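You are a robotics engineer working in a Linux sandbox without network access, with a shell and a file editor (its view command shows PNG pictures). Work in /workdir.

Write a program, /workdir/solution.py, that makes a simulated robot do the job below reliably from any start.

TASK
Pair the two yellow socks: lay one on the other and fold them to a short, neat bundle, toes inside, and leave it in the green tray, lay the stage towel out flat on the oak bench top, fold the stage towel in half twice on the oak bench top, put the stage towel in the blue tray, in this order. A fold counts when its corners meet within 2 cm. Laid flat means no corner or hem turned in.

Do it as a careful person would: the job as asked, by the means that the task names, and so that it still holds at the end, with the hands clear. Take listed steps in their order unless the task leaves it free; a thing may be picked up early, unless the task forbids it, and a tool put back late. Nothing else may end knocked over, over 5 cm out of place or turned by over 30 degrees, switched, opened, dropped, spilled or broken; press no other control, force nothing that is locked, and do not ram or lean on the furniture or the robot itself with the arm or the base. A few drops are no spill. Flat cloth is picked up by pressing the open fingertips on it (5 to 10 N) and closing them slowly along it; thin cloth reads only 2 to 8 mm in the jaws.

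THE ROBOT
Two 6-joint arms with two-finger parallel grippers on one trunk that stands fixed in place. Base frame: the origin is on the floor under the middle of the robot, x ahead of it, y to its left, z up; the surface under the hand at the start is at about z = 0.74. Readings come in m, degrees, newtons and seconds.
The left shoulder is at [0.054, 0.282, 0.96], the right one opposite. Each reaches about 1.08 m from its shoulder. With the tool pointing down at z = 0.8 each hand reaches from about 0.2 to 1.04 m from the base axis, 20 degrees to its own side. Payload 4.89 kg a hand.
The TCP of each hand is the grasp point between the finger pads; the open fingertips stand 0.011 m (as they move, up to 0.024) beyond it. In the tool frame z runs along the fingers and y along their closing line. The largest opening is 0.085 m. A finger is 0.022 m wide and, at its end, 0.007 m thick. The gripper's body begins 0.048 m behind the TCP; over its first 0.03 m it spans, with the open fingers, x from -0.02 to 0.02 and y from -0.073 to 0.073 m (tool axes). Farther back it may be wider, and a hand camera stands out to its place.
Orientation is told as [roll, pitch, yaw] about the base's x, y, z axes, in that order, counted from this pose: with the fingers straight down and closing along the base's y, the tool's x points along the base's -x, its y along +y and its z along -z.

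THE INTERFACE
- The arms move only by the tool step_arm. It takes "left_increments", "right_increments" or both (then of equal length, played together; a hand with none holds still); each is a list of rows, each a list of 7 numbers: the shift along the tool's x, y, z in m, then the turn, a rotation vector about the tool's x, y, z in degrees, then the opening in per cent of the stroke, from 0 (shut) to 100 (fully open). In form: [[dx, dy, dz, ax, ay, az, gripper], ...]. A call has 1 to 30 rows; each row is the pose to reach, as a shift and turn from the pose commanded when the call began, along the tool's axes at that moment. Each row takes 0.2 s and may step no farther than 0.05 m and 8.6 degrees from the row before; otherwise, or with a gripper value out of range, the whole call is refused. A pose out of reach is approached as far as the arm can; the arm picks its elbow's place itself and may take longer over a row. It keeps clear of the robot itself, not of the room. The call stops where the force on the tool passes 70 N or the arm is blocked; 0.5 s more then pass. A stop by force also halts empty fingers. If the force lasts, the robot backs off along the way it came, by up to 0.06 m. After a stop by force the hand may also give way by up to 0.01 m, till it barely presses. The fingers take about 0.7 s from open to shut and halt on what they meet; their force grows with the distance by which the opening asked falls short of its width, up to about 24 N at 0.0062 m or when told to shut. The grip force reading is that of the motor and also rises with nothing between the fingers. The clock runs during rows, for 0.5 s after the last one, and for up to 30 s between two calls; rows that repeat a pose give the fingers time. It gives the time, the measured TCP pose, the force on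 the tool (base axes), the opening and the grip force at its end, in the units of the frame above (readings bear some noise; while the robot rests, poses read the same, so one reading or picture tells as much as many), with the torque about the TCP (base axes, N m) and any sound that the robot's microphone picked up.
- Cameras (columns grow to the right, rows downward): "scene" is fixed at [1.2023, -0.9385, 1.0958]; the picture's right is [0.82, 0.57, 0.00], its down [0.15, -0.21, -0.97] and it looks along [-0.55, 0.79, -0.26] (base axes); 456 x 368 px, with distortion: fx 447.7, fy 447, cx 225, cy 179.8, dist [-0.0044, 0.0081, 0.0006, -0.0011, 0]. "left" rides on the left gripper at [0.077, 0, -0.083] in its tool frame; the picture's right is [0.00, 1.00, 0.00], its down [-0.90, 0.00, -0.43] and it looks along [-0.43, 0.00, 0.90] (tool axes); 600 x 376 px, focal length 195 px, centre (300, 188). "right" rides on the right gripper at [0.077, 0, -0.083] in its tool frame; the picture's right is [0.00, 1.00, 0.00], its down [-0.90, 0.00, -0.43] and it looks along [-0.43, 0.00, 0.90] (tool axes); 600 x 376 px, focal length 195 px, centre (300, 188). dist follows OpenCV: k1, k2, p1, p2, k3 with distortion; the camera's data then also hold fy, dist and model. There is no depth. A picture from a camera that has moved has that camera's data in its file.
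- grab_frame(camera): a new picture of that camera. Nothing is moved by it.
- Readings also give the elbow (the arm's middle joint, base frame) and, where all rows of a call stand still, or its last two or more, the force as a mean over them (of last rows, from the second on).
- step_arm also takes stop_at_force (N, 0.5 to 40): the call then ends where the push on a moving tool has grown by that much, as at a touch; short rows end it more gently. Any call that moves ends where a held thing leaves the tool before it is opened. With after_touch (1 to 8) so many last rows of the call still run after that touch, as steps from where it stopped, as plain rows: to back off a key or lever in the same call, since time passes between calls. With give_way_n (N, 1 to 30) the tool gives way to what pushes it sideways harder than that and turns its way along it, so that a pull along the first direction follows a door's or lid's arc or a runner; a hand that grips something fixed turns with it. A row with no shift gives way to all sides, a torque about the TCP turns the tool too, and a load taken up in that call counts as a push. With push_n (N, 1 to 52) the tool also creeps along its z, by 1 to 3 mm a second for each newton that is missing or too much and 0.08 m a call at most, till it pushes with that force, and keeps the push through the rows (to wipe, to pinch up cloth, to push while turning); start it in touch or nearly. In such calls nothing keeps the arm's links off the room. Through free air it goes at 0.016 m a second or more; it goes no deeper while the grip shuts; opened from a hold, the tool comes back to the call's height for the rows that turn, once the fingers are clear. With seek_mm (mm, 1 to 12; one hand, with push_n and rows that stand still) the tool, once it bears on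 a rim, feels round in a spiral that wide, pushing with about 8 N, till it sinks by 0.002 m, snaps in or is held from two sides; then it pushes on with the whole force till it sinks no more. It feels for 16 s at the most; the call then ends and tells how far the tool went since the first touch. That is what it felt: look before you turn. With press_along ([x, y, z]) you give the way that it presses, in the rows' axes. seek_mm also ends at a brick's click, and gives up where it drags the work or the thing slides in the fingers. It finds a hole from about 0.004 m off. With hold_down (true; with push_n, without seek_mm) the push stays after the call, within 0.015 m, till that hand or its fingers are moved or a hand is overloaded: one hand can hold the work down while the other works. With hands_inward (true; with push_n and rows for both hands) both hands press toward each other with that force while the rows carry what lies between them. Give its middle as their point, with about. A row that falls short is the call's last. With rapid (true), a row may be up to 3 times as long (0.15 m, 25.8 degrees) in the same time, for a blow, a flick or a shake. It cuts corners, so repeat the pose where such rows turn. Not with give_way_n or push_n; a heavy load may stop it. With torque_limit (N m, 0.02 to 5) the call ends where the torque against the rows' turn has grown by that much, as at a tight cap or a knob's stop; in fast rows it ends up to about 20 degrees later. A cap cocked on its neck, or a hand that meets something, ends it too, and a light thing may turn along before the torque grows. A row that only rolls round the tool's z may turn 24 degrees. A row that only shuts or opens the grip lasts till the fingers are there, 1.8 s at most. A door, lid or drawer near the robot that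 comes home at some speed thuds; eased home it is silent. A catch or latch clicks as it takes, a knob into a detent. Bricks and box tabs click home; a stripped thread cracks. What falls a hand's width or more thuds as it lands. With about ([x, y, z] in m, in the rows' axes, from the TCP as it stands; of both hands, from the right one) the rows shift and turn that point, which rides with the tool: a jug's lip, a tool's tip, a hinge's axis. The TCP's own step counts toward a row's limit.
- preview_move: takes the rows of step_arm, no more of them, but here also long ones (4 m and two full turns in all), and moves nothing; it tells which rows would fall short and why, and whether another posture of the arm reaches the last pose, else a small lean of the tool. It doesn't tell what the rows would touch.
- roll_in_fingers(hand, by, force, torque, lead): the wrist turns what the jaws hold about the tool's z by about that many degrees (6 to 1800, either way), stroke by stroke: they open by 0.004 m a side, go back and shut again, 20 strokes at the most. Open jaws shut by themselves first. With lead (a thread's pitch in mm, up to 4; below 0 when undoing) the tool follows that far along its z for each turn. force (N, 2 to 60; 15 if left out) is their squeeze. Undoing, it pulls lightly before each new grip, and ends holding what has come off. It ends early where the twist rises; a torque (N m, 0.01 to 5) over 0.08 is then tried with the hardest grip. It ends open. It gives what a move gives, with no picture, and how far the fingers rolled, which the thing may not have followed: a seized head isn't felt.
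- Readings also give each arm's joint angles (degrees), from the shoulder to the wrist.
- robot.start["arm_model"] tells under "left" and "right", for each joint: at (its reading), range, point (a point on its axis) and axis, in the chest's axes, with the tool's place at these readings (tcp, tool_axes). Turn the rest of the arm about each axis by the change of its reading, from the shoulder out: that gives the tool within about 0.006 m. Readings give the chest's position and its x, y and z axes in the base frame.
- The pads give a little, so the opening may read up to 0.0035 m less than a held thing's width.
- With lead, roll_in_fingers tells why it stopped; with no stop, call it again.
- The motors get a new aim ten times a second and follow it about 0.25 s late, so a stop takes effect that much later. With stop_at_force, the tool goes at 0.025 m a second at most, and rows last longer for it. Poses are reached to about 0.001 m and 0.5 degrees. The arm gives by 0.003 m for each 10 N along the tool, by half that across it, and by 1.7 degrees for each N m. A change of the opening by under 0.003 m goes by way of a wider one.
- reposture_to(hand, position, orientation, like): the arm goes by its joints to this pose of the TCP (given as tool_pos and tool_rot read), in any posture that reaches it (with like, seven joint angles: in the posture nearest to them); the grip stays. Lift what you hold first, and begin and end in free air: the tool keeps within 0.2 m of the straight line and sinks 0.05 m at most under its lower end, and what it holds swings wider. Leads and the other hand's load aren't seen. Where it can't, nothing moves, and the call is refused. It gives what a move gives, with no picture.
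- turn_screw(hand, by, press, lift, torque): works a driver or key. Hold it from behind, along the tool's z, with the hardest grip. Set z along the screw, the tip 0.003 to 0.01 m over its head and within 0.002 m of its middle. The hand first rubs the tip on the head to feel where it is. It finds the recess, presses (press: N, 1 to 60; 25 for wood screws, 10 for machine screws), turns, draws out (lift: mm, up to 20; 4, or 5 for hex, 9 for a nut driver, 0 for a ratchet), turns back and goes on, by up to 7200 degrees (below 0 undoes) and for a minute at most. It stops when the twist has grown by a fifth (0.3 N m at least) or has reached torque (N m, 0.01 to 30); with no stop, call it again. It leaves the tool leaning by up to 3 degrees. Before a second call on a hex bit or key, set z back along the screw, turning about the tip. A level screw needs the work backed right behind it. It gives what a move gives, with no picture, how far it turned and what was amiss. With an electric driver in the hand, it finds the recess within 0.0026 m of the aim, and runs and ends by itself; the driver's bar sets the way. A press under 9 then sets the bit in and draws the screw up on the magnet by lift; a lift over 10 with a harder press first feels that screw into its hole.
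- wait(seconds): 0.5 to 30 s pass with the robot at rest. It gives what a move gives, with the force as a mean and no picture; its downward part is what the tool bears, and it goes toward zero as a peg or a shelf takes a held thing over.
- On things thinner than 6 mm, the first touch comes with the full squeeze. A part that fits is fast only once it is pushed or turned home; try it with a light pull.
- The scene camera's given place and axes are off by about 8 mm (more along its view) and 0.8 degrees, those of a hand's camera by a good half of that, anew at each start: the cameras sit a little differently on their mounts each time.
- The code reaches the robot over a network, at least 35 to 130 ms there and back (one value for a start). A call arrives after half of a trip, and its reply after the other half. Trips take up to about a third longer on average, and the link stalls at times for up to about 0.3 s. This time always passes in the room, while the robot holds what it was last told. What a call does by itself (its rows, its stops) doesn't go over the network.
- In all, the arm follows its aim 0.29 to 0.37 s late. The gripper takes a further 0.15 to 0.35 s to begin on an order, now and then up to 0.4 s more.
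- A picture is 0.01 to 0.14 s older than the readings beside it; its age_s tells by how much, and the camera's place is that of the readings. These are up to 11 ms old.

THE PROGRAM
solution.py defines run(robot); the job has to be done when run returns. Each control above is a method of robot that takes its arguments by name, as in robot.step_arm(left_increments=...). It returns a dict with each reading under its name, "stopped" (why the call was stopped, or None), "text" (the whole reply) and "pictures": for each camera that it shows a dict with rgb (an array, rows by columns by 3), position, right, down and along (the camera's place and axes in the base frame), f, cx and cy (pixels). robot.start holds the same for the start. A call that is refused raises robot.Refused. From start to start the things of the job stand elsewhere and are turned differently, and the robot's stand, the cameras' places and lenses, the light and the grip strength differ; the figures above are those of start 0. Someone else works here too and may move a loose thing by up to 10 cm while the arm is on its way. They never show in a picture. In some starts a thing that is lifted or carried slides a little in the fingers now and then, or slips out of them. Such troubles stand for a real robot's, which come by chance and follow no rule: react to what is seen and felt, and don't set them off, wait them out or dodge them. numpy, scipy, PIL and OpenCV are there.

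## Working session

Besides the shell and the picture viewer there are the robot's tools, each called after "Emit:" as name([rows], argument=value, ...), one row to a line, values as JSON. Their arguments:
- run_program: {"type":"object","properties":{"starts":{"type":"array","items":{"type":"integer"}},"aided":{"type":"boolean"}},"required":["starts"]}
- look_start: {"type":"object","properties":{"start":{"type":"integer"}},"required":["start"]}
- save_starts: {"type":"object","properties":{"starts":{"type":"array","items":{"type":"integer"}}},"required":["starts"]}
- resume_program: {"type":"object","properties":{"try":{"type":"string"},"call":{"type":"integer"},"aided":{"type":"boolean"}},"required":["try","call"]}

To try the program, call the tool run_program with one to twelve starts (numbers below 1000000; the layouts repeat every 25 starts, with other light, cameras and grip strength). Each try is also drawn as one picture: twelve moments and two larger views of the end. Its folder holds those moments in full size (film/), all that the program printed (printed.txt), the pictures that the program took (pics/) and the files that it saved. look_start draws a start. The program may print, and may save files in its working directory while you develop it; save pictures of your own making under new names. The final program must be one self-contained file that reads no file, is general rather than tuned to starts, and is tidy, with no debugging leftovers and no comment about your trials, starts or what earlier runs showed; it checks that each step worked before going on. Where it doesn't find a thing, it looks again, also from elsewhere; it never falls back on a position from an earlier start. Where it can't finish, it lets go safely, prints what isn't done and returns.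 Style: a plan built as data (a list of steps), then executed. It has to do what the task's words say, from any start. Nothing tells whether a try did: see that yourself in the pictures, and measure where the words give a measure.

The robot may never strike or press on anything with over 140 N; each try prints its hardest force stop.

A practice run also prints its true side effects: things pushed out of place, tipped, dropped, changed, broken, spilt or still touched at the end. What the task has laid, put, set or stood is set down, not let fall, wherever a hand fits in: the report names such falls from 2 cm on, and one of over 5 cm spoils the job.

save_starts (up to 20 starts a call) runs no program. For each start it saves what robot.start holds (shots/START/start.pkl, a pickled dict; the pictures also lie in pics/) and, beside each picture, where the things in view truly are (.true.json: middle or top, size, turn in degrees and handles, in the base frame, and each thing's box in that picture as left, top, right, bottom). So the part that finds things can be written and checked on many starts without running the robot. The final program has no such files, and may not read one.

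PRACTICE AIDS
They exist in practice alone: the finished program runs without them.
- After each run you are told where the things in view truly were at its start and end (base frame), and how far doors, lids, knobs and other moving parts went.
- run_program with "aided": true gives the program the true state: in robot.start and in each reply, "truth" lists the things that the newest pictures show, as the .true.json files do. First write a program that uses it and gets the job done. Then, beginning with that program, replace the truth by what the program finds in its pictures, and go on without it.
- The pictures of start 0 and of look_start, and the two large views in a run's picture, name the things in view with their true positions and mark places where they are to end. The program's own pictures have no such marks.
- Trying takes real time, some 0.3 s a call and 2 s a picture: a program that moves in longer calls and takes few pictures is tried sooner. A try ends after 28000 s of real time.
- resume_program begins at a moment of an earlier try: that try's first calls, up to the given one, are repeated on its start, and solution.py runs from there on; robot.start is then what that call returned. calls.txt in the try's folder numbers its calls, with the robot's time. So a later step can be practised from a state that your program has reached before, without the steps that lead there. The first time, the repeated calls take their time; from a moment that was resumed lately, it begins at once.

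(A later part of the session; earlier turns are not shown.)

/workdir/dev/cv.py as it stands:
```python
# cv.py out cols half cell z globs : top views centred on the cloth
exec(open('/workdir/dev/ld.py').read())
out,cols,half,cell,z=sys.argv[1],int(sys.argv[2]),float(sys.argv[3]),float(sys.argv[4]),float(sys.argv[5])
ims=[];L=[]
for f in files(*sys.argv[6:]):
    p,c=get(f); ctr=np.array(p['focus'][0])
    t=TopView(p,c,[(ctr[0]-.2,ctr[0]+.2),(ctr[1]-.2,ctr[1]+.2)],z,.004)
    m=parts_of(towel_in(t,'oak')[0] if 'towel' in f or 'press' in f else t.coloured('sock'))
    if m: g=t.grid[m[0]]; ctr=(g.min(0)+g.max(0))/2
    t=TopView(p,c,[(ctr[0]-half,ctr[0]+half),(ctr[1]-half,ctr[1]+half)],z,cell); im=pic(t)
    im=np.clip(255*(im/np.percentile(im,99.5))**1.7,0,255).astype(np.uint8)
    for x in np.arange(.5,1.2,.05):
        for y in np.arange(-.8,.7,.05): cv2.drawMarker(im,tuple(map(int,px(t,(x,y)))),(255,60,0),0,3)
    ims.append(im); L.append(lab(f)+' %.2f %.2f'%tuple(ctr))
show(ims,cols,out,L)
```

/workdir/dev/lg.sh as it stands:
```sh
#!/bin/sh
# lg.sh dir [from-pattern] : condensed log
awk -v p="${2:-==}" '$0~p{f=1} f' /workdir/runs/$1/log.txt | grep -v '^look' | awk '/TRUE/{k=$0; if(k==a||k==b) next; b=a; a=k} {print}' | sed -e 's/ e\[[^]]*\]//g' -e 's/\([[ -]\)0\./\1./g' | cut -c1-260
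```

View /workdir/view/b.png

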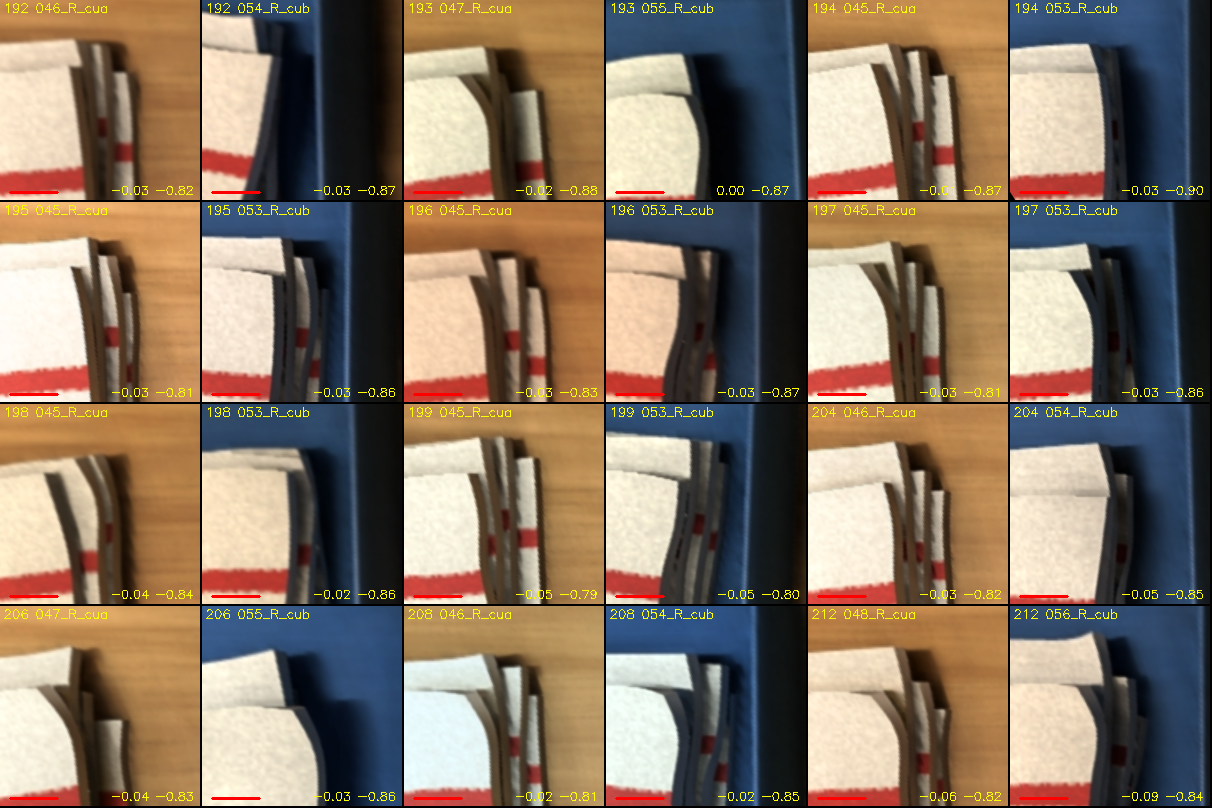

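```bash
cd /workdir/dev; for s in 192 193 194 195 196 197 198 199 204 206 208 212; do echo "--- $s $(grep '^room' ../runs/047_start$s/log.txt | tr '\n' ' ')"; ./lg.sh 047_start$s '== halve' | grep "RESULT 1"; ./lg.sh 047_start$s '== quarter' | awk '/== turn/{exit} {print}' | grep -E "^corner right|tabs|RESULT|push_n|TRUE  " | awk '/TRUE/{n++; if(n>1) next} {print}' | sed -e 's/.*push_n.*r:/pinch r:/' -e 's/TRUE.*top/TRUE top/' -e 's/corner right/cr/' | tr '\n' ' ' | cut -c1-480; echo; done
```

```text
--- 192 room 0.06 
RESULT 1 {'left': [.014, -.002, .01], 'right': [.014, -.004, -.001]}
   TRUE top .758 sides [.21, .305, .211, .297] cr [.825, -.181] off [-.0, .002] pinch r: [.804, -.153, .746] s178 l[.0, 12.0] F[-.3, -1.5, 7.7] gap 8.2 cr [.836, .088] off [.002, .006] tabs {'left': .02, 'right': .018} cr [.836, .085] off [.0, -.003] tabs {'left': .031, 'right': .021} cr [.821, .083] off [-.015, -.002] RESULT 2 {'left': [.031, -.006, .006], 'right': [.021, -.002, .015]} 

--- 193 room 0.085 
RESULT 1 {'left': [.014, .0, .006], 'right': [.014, -.003, -.002]}
   TRUE top .758 sides [.214, .298, .216, .298] cr [.827, -.238] off [-.001, .002] pinch r: [.805, -.21, .746] s179 l[.0, 12.0] F[.6, -2.7, 8.4] gap 6.4 cr [.819, .04] off [-.013, .012] tabs {'left': .017, 'right': .014} cr [.824, .038] off [.004, -.003] tabs {'left': .03, 'right': .015} cr [.813, .046] off [-.011, .009] RESULT 2 {'left': [.03, -.017, .007], 'right': [.015, .008, .011]} 

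--- 194 room 0.087 
RESULT 1 {'left': [.016, -.003, .01], 'right': [.014, -.001, .001]}
   TRUE top .757 sides [.211, .305, .21, .299] cr [.837, -.164] off [-.001, .002] pinch r: [.812, -.138, .746] s185 l[-1.0, 12.0] F[-.7, -2.3, 7.9] gap 7.2 cr [.809, .103] off [-.002, .004] tabs {'left': .023, 'right': .02} cr [.813, .101] off [.004, -.002] tabs {'left': .031, 'right': .022} cr [.797, .101] off [-.016, -.001] RESULT 2 {'left': [.031, -.005, .004], 'right': [.022, .001, .016]} 

--- 195 room 0.083 
RESULT 1 {'left': [.02, -.007, .014], 'right': [.014, -.003, -.0]}
   TRUE top .757 sides [.213, .306, .209, .298] cr [.821, -.248] off [.0, .003] pinch r: [.8, -.219, .746] s178 l[.0, 12.0] F[.9, -.1, 7.6] gap 6.8 cr [.818, .036] off [-.012, .011] tabs {'left': .029, 'right': .014} cr [.822, .033] off [.003, -.003] tabs {'left': .034, 'right': .016} cr [.808, .038] off [-.013, .005] RESULT 2 {'left': [.034, -.023, .004], 'right': [.016, .005, .013]} 

--- 196 room 0.074 
RESULT 1 {'left': [.014, -.002, .01], 'right': [.014, -.003, -.001]}
   TRUE top .758 sides [.213, .306, .213, .298] cr [.833, -.176] off [-.002, .001] pinch r: [.811, -.148, .746] s180 l[.0, 12.0] F[.2, -2.3, 7.0] gap 6.7 cr [.824, .092] off [-.009, .008] tabs {'left': .024, 'right': .016} cr [.827, .089] off [.003, -.003] tabs {'left': .033, 'right': .02} cr [.814, .09] off [-.013, .001] RESULT 2 {'left': [.033, .002, .004], 'right': [.02, .001, .013]} 

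--- 197 room 0.096 
RESULT 1 {'left': [.014, -.002, .008], 'right': [.014, -.006, .012]}
   TRUE top .757 sides [.212, .303, .212, .3] cr [.825, -.202] off [-.003, .001] pinch r: [.803, -.174, .746] s181 l[-.0, 12.0] F[.3, -1.9, 7.3] gap 7.1 cr [.816, .076] off [-.004, .008] tabs {'left': .027, 'right': .016} cr [.82, .072] off [.004, -.004] tabs {'left': .033, 'right': .02} cr [.803, .076] off [-.017, .004] RESULT 2 {'left': [.033, -.008, .004], 'right': [.02, .004, .017]} 

--- 198 room 0.162 
RESULT 1 {'left': [.014, .009, .012], 'right': [.014, -.004, -.001]}
   TRUE top .763 sides [.198, .305, .211, .298] cr [.834, -.221] off [-.004, .003] pinch r: [.811, -.193, .746] s183 l[-1.0, 12.0] F[-.5, -2.4, 9.0] gap 7.4 cr [.831, .055] off [.01, .002] tabs {'left': .022, 'right': .022} cr [.835, .055] off [.004, -.001] tabs {'left': .028, 'right': .023} cr [.819, .052] off [-.016, -.003] RESULT 2 {'left': [.028, .002, .006], 'right': [.023, -.002, .017]} 

--- 199 room 0.101 
RESULT 1 {'left': [.014, -.002, .008], 'right': [.014, -.003, .001]}
   TRUE top .759 sides [.212, .304, .21, .299] cr [.83, -.178] off [-.0, .004] pinch r: [.808, -.15, .746] s180 l[-.0, 12.0] F[.4, -.6, 7.5] gap 7.6 cr [.827, .088] off [-.0, -.003] tabs {'left': .02, 'right': .027} cr [.828, .084] off [.001, -.004] tabs {'left': .03, 'right': .031} cr [.818, .081] off [-.01, -.003] RESULT 2 {'left': [.03, -.012, .005], 'right': [.031, -.003, .01]} 

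--- 204 room 0.091 
RESULT 1 {'left': [.014, -.004, .01], 'right': [.014, -.006, -.001]}
   TRUE top .758 sides [.212, .304, .214, .298] cr [.826, -.168] off [-.002, .004] pinch r: [.805, -.14, .746] s180 l[.0, 12.0] F[-1.6, -.4, 6.5] gap 5.3 cr [.814, .098] off [-.012, .009] tabs {'left': .027, 'right': .015} cr [.814, .097] off [-.0, -.001] tabs {'left': .034, 'right': .016} cr [.799, .107] off [-.014, .009] RESULT 2 {'left': [.034, -.016, .004], 'right': [.016, .009, .014]} 

--- 206 room 0.104 
RESULT 1 {'left': [.014, -.01, .012], 'right': [.014, -.007, -.0]}
   TRUE top .759 sides [.215, .307, .206, .299] cr [.827, -.218] off [-.002, .003] pinch r: [.804, -.191, .746] s183 l[-1.0, 12.0] F[.4, -2.0, 7.0] gap 7.5 cr [.8, .069] off [-.013, .019] tabs {'left': .02, 'right': .014} cr [.804, .061] off [.003, -.009] tabs {'left': .032, 'right': .014} cr [.789, .076] off [-.015, .015] RESULT 2 {'left': [.032, -.022, .003], 'right': [.014, .016, .014]} 

--- 208 room 0.054 
RESULT 1 {'left': [.014, -.004, .012], 'right': [.017, -.003, -.004]}
   TRUE top .757 sides [.213, .309, .215, .297] cr [.823, -.109] off [-.004, .001] pinch r: [.801, -.081, .746] s180 l[.0, 12.0] F[.3, -3.1, 8.7] gap 6.7 cr [.821, .135] off [-.002, .005] tabs {'left': .028, 'right': .019} cr [.824, .132] off [.003, -.003] tabs {'left': .034, 'right': .022} cr [.816, .129] off [-.008, -.003] RESULT 2 {'left': [.034, -.016, .004], 'right': [.022, -.003, .008]} 

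--- 212 room 0.059 
RESULT 1 {'left': [.016, -.004, .012], 'right': [.014, -.002, -.002]}
   TRUE top .757 sides [.213, .304, .21, .296] cr [.834, -.195] off [-.002, -.001] pinch r: [.811, -.167, .746] s182 l[-.0, 12.0] F[.0, -2.6, 6.6] gap 6.5 cr [.818, .083] off [-.007, .01] tabs {'left': .029, 'right': .014} cr [.822, .082] off [.005, -.001] tabs {'left': .033, 'right': .015} cr [.8, .094] off [-.023, .012] RESULT 2 {'left': [.033, -.01, .005], 'right': [.015, .012, .022]} 
```

View /workdir/view/a.png

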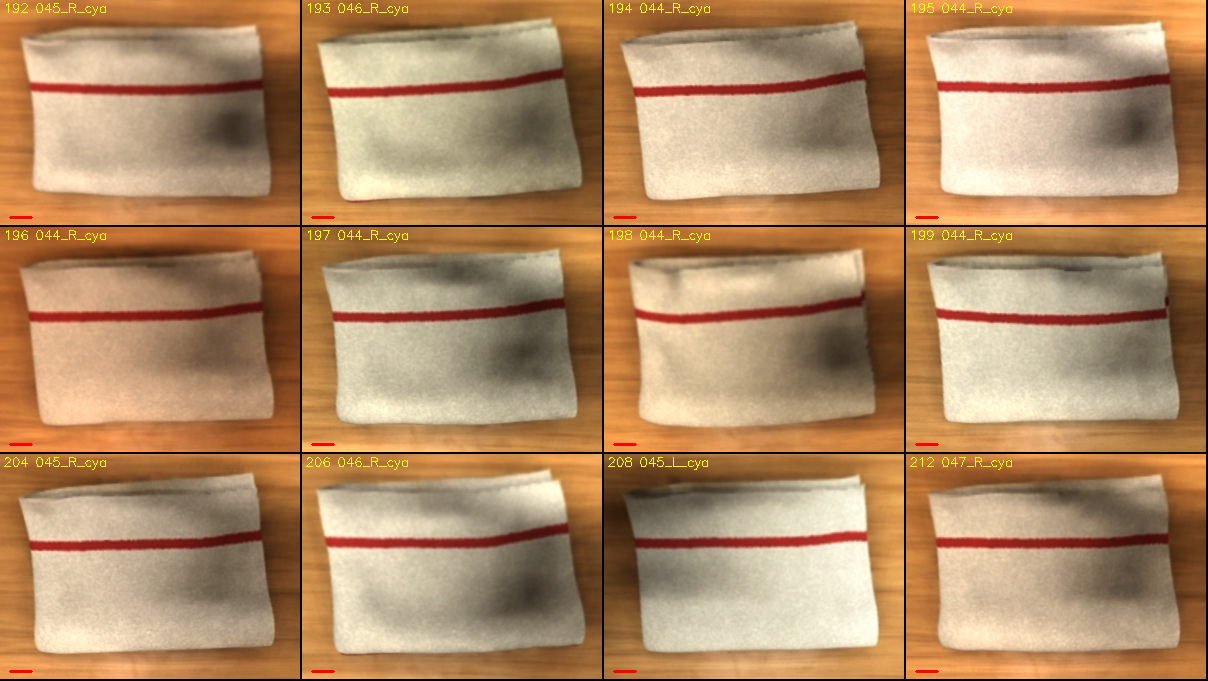

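```bash
cd /workdir/dev; for s in 192 193 194 195 196 197 198 199 204 206 208 212; do echo "--- $s"; ./lg.sh 047_start$s '== quarter' | awk '/== stow_towel/{exit} {print}' | grep -E "TRUE" | tail -4 | awk 'NR==1||NR==4' | cut -c1-170;  ./lg.sh 047_start$s '== stow_towel' | grep -E "push_n" | sed 's/.*gap/gap/'; done
```

```text
--- 192
   TRUE held [.727, .01, .754] [[.615, -.051, .761], [.832, -.071, .757], [.831, .084, .755], [.622, .082, .743]] top .791 sides [.218, .155, .209, .133]
   TRUE  [.711, -.168, .752] [[.634, -.277, .754], [.79, -.267, .751], [.773, -.056, .743], [.638, -.062, .76]] top .782 sides [.156, .212, .135, .215]
gap 11.4
--- 193
   TRUE held [.716, -.038, .755] [[.607, -.105, .745], [.825, -.109, .766], [.825, .027, .743], [.609, .023, .743]] top .787 sides [.218, .136, .216, .128]
   TRUE  [.686, -.135, .753] [[.619, -.251, .759], [.774, -.227, .755], [.751, -.03, .77], [.606, -.037, .743]] top .784 sides [.157, .198, .145, .214]
gap 10.5
--- 194
   TRUE held [.713, .016, .754] [[.609, -.064, .75], [.826, -.051, .759], [.81, .101, .753], [.601, .075, .743]] top .788 sides [.217, .153, .211, .139]
   TRUE  [.691, -.085, .752] [[.62, -.197, .758], [.771, -.182, .75], [.749, .027, .743], [.61, .017, .752]] top .781 sides [.152, .21, .139, .214]
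gap 9.6
--- 195
   TRUE held [.715, -.045, .754] [[.606, -.118, .752], [.823, -.116, .762], [.814, .03, .758], [.605, .022, .743]] top .787 sides [.217, .146, .209, .14]
   TRUE  [.702, -.157, .752] [[.626, -.266, .758], [.784, -.252, .755], [.766, -.046, .743], [.626, -.049, .752]] top .779 sides [.159, .207, .14, .217]
gap 18.6
--- 196
   TRUE held [.72, .01, .753] [[.61, -.061, .748], [.827, -.065, .759], [.824, .088, .752], [.613, .077, .743]] top .786 sides [.217, .153, .211, .138]
   TRUE  [.709, -.081, .752] [[.635, -.191, .758], [.787, -.183, .75], [.771, .03, .743], [.629, .023, .751]] top .779 sides [.152, .214, .142, .214]
gap 14.5
--- 197
   TRUE held [.716, -.007, .755] [[.608, -.075, .761], [.826, -.073, .764], [.817, .071, .751], [.605, .053, .743]] top .79 sides [.218, .144, .213, .128]
   TRUE  [.675, -.112, .752] [[.605, -.223, .759], [.759, -.208, .757], [.732, .001, .743], [.602, -.008, .761]] top .78 sides [.155, .211, .13, .215]
gap 16.5
--- 198
   TRUE held [.726, -.025, .755] [[.615, -.086, .761], [.83, -.096, .759], [.831, .05, .761], [.617, .038, .753]] top .794 sides [.215, .146, .214, .124]
   TRUE  [.709, -.22, .753] [[.64, -.327, .759], [.791, -.321, .755], [.764, -.107, .755], [.638, -.114, .759]] top .785 sides [.151, .216, .126, .213]
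gap 15.5
--- 199
   TRUE held [.72, .011, .753] [[.608, -.054, .748], [.824, -.071, .751], [.833, .078, .743], [.616, .084, .743]] top .789 sides [.217, .149, .217, .138]
   TRUE  [.715, -.095, .752] [[.639, -.206, .75], [.795, -.193, .749], [.777, .016, .743], [.637, .01, .752]] top .785 sides [.157, .21, .14, .216]
gap 14.0
--- 204
   TRUE held [.713, .02, .755] [[.605, -.051, .759], [.823, -.047, .761], [.814, .099, .751], [.601, .081, .744]] top .787 sides [.218, .146, .214, .132]
   TRUE  [.692, -.086, .752] [[.62, -.196, .757], [.78, -.179, .755], [.75, .028, .743], [.614, .018, .758]] top .778 sides [.161, .209, .136, .214]
gap 8.9
--- 206
   TRUE held [.71, -.024, .755] [[.607, -.101, .745], [.825, -.082, .747], [.801, .058, .75], [.596, .026, .743]] top .787 sides [.219, .142, .207, .127]
   TRUE  [.671, -.146, .753] [[.605, -.259, .763], [.763, -.236, .75], [.739, -.042, .771], [.596, -.045, .743]] top .786 sides [.16, .195, .143, .214]
gap 11.4
--- 208
   TRUE held [.718, .056, .754] [[.609, -.015, .75], [.826, -.019, .759], [.823, .135, .751], [.609, .125, .743]] top .789 sides [.217, .154, .214, .14]
   TRUE  [.693, .009, .752] [[.617, -.101, .757], [.77, -.094, .75], [.755, .121, .743], [.613, .115, .751]] top .779 sides [.153, .216, .142, .216]
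gap 13.3
--- 212
   TRUE held [.718, -.001, .755] [[.613, -.078, .76], [.83, -.062, .762], [.814, .076, .757], [.604, .055, .743]] top .786 sides [.218, .139, .211, .133]
   TRUE  [.695, -.091, .752] [[.621, -.199, .76], [.78, -.186, .757], [.756, .02, .743], [.622, .016, .759]] top .776 sides [.16, .207, .134, .215]
gap 11.4
```

```bash
cd /workdir/dev; grep -h "^stacked" ../runs/04[67]_start*/log.txt | awk '{printf "%s ",$2}'; echo; grep -h "^bundle" ../runs/047_start*/log.txt | tr '\n' ' '; echo; grep -h "^basket" ../runs/04[67]_start*/log.txt | awk '{printf "%s ",$2}'; echo; ./lg.sh 047_start212 '== find' | awk '/== draw_basket/{exit} {print}' | grep -v TRUE | cut -c1-190 | head -70; python3 cv.py a 6 .1 .001 .76 '047_start*:stow_bundle'
```

```text
1.015 1.014 0.985 0.983 1.061 1.04 0.991 0.99 1.023 0.983 0.977 1.056 1.001 1.022 0.999 0.988 0.975 1.023 1.061 1.009 1.098 1.027 1.141 
bundle [0.114, 0.115] -0.011 bundle [0.104, 0.111] -0.025 bundle [0.107, 0.119] -0.02 bundle [0.108, 0.117] -0.015 bundle [0.099, 0.119] -0.006 bundle [0.108, 0.114] -0.022 bundle [0.109, 0.117] -0.025 bundle [0.12, 0.119] -0.007 bundle [0.105, 0.117] -0.025 bundle [0.111, 0.115] -0.027 bundle [0.114, 0.116] -0.008 bundle [0.112, 0.12] -0.024 
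0.854 0.774 0.839 0.766 0.71 0.87 0.754 0.785 0.9 0.733 0.735 0.771 0.805 0.861 0.797 0.807 0.807 0.784 0.847 0.838 0.764 0.879 0.794 
== find_boxes
[2.8 +4] n10   l: [.8, .37, 1.22] s180 l[3.0, -.0] F[.9, 1.0, .6] gap .1 r: [.8, -.37, 1.22] s180 l[3.0, .0] F[-.3, -.1, -.6] gap .0
[6.9 +10] n14   l: [.797, -.061, .89] s180 l[.0, .0] F[-1.6, .4, .1] gap 84.7 r: [.55, -.481, 1.05] s180 l[.0, .0] F[.5, .0, -.5] gap .0
[10.7 +7] n13   l: [.55, .359, 1.05] s180 l[.0, .0] F[.4, -1.2, -.2] gap .0 r: [.797, -.061, .89] s180 l[.0, .0] F[1.3, -1.1, -.1] gap 85.2
[12.9 +5] n5   l: [.55, .359, 1.05] s180 l[.0, .0] F[1.0, -.3, .2] gap .0 r: [.657, -.061, .89] s180 l[.0, .0] F[-.7, .1, -.2] gap .0
front .556
{'blue': [[.695, -.426], [.222, .279], .0], 'green': [[.937, -.388], [.167, .198], -2.862], 'basket': [[.84, .321], [.465, .333], .0]} [[.004, -.003, -.007], [.007, -.002, -.003]]
VERDICT find the trays and the basket good
== stack_socks
[15.5 +6] n8   l: [.55, .359, 1.05] s180 l[.0, .0] F[.0, -.7, .6] gap .0 r: [.765, -.078, 1.18] s180 l[4.0, 2.0] F[.1, -.2, .3] gap .0
find socks [.81, -.061] .54 area .067 cut .0
socks [[[.742, -.236], 78.23, 1, .002], [[.873, -.246], 98.941, -1, .002]] 1.972
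effort 42.817 True
[19.3 +10] n12   l: [.55, .359, 1.05] s180 l[.0, .0] F[.1, .0, .0] gap .0 r: [.866, -.202, .746] s180 l[.0, .0] F[-.3, .1, -.2] gap .0
[21.5 +19] n7 {'push_n': 4.0}  r: [.862, -.226, .746] s180 l[.0, .0] F[.7, 1.1, 3.1] gap .0
[24.9 +10] n13   l: [.55, .359, 1.05] s180 l[.0, .0] F[.1, .4, .4] gap .0 r: [.765, -.078, 1.18] s180 l[4.0, 2.0] F[.5, -.7, -.3] gap .0
find socks [.81, -.061] .54 area .067 cut .0
socks [[[.742, -.236], 78.168, 1, .002], [[.87, -.27], 98.982, -1, .002]] 1.965
effort 44.092 True
[29.1 +12] n13   l: [.55, .359, 1.05] s180 l[.0, .0] F[-.5, .0, -.1] gap .0 r: [.863, -.225, .746] s180 l[.0, .0] F[-.3, .3, .3] gap .0
[31.3 +19] n7 {'push_n': 4.0}  r: [.859, -.25, .746] s180 l[.0, .0] F[.1, 1.1, 4.0] gap .0
[34.8 +12] n13   l: [.55, .359, 1.05] s180 l[.0, .0] F[.0, .1, .5] gap .0 r: [.765, -.078, 1.18] s180 l[4.0, 2.0] F[.1, -.2, -.3] gap .0
find socks [.81, -.061] .54 area .067 cut .0
socks [[[.742, -.236], 78.33, 1, .002], [[.865, -.289], 98.04, -1, .002]] 1.951
effort 16.143 True
[39.9 +9] n14   l: [.632, .082, .88] s284 l[6.0, 1.0] F[-.6, .4, .1] gap 34.9 r: [.708, -.211, .88] s104 l[6.0, 1.0] F[.4, -.7, .4] gap 35.6
confirm .028 .012
[41.8 +7] n5   l: [.632, .082, .745] s284 l[6.0, 1.0] F[.8, -.6, -.1] gap 34.9 r: [.708, -.211, .745] s104 l[6.0, 1.0] F[.2, .6, -.2] gap 35.6
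[44.8 +34] n11 {'push_n': 7.0}  l: [.643, .085, .745] s284 l[6.0, 1.0] F[-.2, .0, 6.4] gap 2.3 r: [.72, -.208, .745] s104 l[6.0, 1.0] F[-1.3, .5, 5.3] gap 2.3
[46.0 +16] n2   l: [.643, .085, .757] s284 l[6.0, 1.0] F[-.3, .6, .6] gap 2.3 r: [.72, -.208, .757] s104 l[6.0, 1.0] F[-.5, .7, .1] gap 2.3
[49.2 +37] n12   l: [.828, .076, .92] s252 l[.0, .0] F[.4, -.0, .4] gap 2.3 r: [.733, -.212, .92] s72 l[.0, .0] F[-.4, -.2, -.2] gap 2.3
[52.5 +45] n12   l: [.966, .031, .749] s252 l[15.0, -6.0] F[.7, -.8, 1.0] gap 2.3 r: [.871, -.257, .749] s72 l[.0, .0] F[-.4, 1.1, .5] gap 2.3
[53.9 +23] n3   l: [.966, .031, .749] s252 l[15.0, -6.0] F[-.2, .0, .3] gap 8.3 r: [.871, -.257, .749] s72 l[.0, .0] F[.1, .2, .1] gap 8.4
[56.7 +35] n10   l: [.985, .025, .819] s252 l[21.0, -9.0] F[-.3, -.9, -.9] gap 49.9 r: [.89, -.263, .819] s72 l[.0, .0] F[-.5, .1, .4] gap 49.8
[60.7 +5] n16   l: [.55, .359, 1.05] s180 l[.0, .0] F[-.5, -.3, .4] gap .0 r: [.765, -.078, 1.18] s180 l[4.0, 2.0] F[.1, .4, .4] gap .0
find socks [.81, -.061] .54 area .039 cut .0
stacked 1.141
VERDICT lay one sock on the other good
== fold_toes
[64.7 +11] n14   l: [.987, .046, .86] s142 l[17.0, -17.0] F[-.2, -.8, .1] gap 55.7 r: [.55, -.481, 1.05] s180 l[.0, .0] F[.3, -.6, 1.4] gap .0
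confirm .024 .013
[66.4 +7] n4   l: [.987, .046, .745] s142 l[15.0, -17.0] F[-.5, -.4, -.2] gap 55.7
[69.4 +46] n11 {'push_n': 7.0}  l: [.975, .031, .745] s142 l[15.0, -17.0] F[2.1, -.4, 8.0] gap 4.4
[70.6 +20] n2   l: [.975, .031, .757] s142 l[15.0, -17.0] F[.5, .1, .0] gap 4.4
[74.2 +62] n14   l: [.858, -.206, .756] s165 l[19.0, -15.0] F[-.3, .7, .2] gap 4.4
[77.8 +46] n14   l: [.848, -.25, .825] s165 l[24.0, -19.0] F[.1, .6, .4] gap 46.0
[82.5 +7] n18   l: [.55, .359, 1.05] s180 l[.0, .0] F[-.2, -.2, .7] gap .1 r: [.893, -.151, .96] s180 l[1.0, .0] F[1.0, .6, .7] gap .0
find socks [.877, -.148] .32 area .024 cut .0
pair [.001, .003] [.0, -.046] [.251, .075] .024
VERDICT fold the toes in good
== fold_heels
pair [-.0, .0] [.0, -.046] [.251, .075] .024
[84.6 +6] n5   l: [.55, .359, 1.05] s180 l[.0, .0] F[.0, -.1, -.1] gap .1 r: [.843, -.05, .86] s167 l[-2.0, -11.0] F[-.1, .0, .0] gap 60.6
confirm .038 .012
[86.4 +10] n4   r: [.843, -.05, .747] s167 l[-3.0, -12.0] F[.2, .1, .4] gap 60.6
[89.4 +47] n11 {'push_n': 7.0}  r: [.838, -.07, .747] s167 l[-3.0, -12.0] F[.0, 2.5, 5.7] gap 6.1
[90.6 +20] n2   r: [.838, -.07, .759] s167 l[-3.0, -12.0] F[.0, .0, -.2] gap 6.1
[93.8 +61] n12   r: [.862, -.25, .768] s192 l[.0, .0] F[.4, .0, .4] gap 6.0
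[97.4 +50] n14   r: [.872, -.295, .837] s192 l[.0, -.0] F[.8, .4, .2] gap 53.9
[99.3 +4] n5   l: [.55, .359, 1.05] s180 l[.0, .0] F[.1, .4, .4] gap .1 r: [.89, -.211, .92] s180 l[.0, .0] F[-.1, -.7, .6] gap .0
find socks [.857, -.211] .28 area .013 cut .0
pair [-.004, .004] [.0, -.051] [.131, .076] .013
VERDICT fold the socks to a bundle good
== stow_bundle
pair [-.0, .0] [.0, -.051] [.131, .076] .013
[100.9 +4] n3   l: [.55, .359, 1.05] s180 l[.0, .0] F[-.2, -.4, .0] gap .1 r: [.867, -.177, .86] s187 l[2.0, -12.0] F[-.1, -.3, .2] gap 65.5
confirm .012 .011
[102.6 +13] n4   r: [.867, -.177, .747] s187 l[2.0, -12.0] F[.4, .2, .8] gap 65.5
[106.3 +152] n11 {'push_n': 9.0}  r: [.869, -.2, .747] s187 l[2.0, -12.0] F[.1, 2.5, 10.0] gap 12.1
[107.5 +55] n2   r: [.869, -.2, .759] s187 l[2.0, -12.0] F[.0, .5, 2.6] gap 12.0
```

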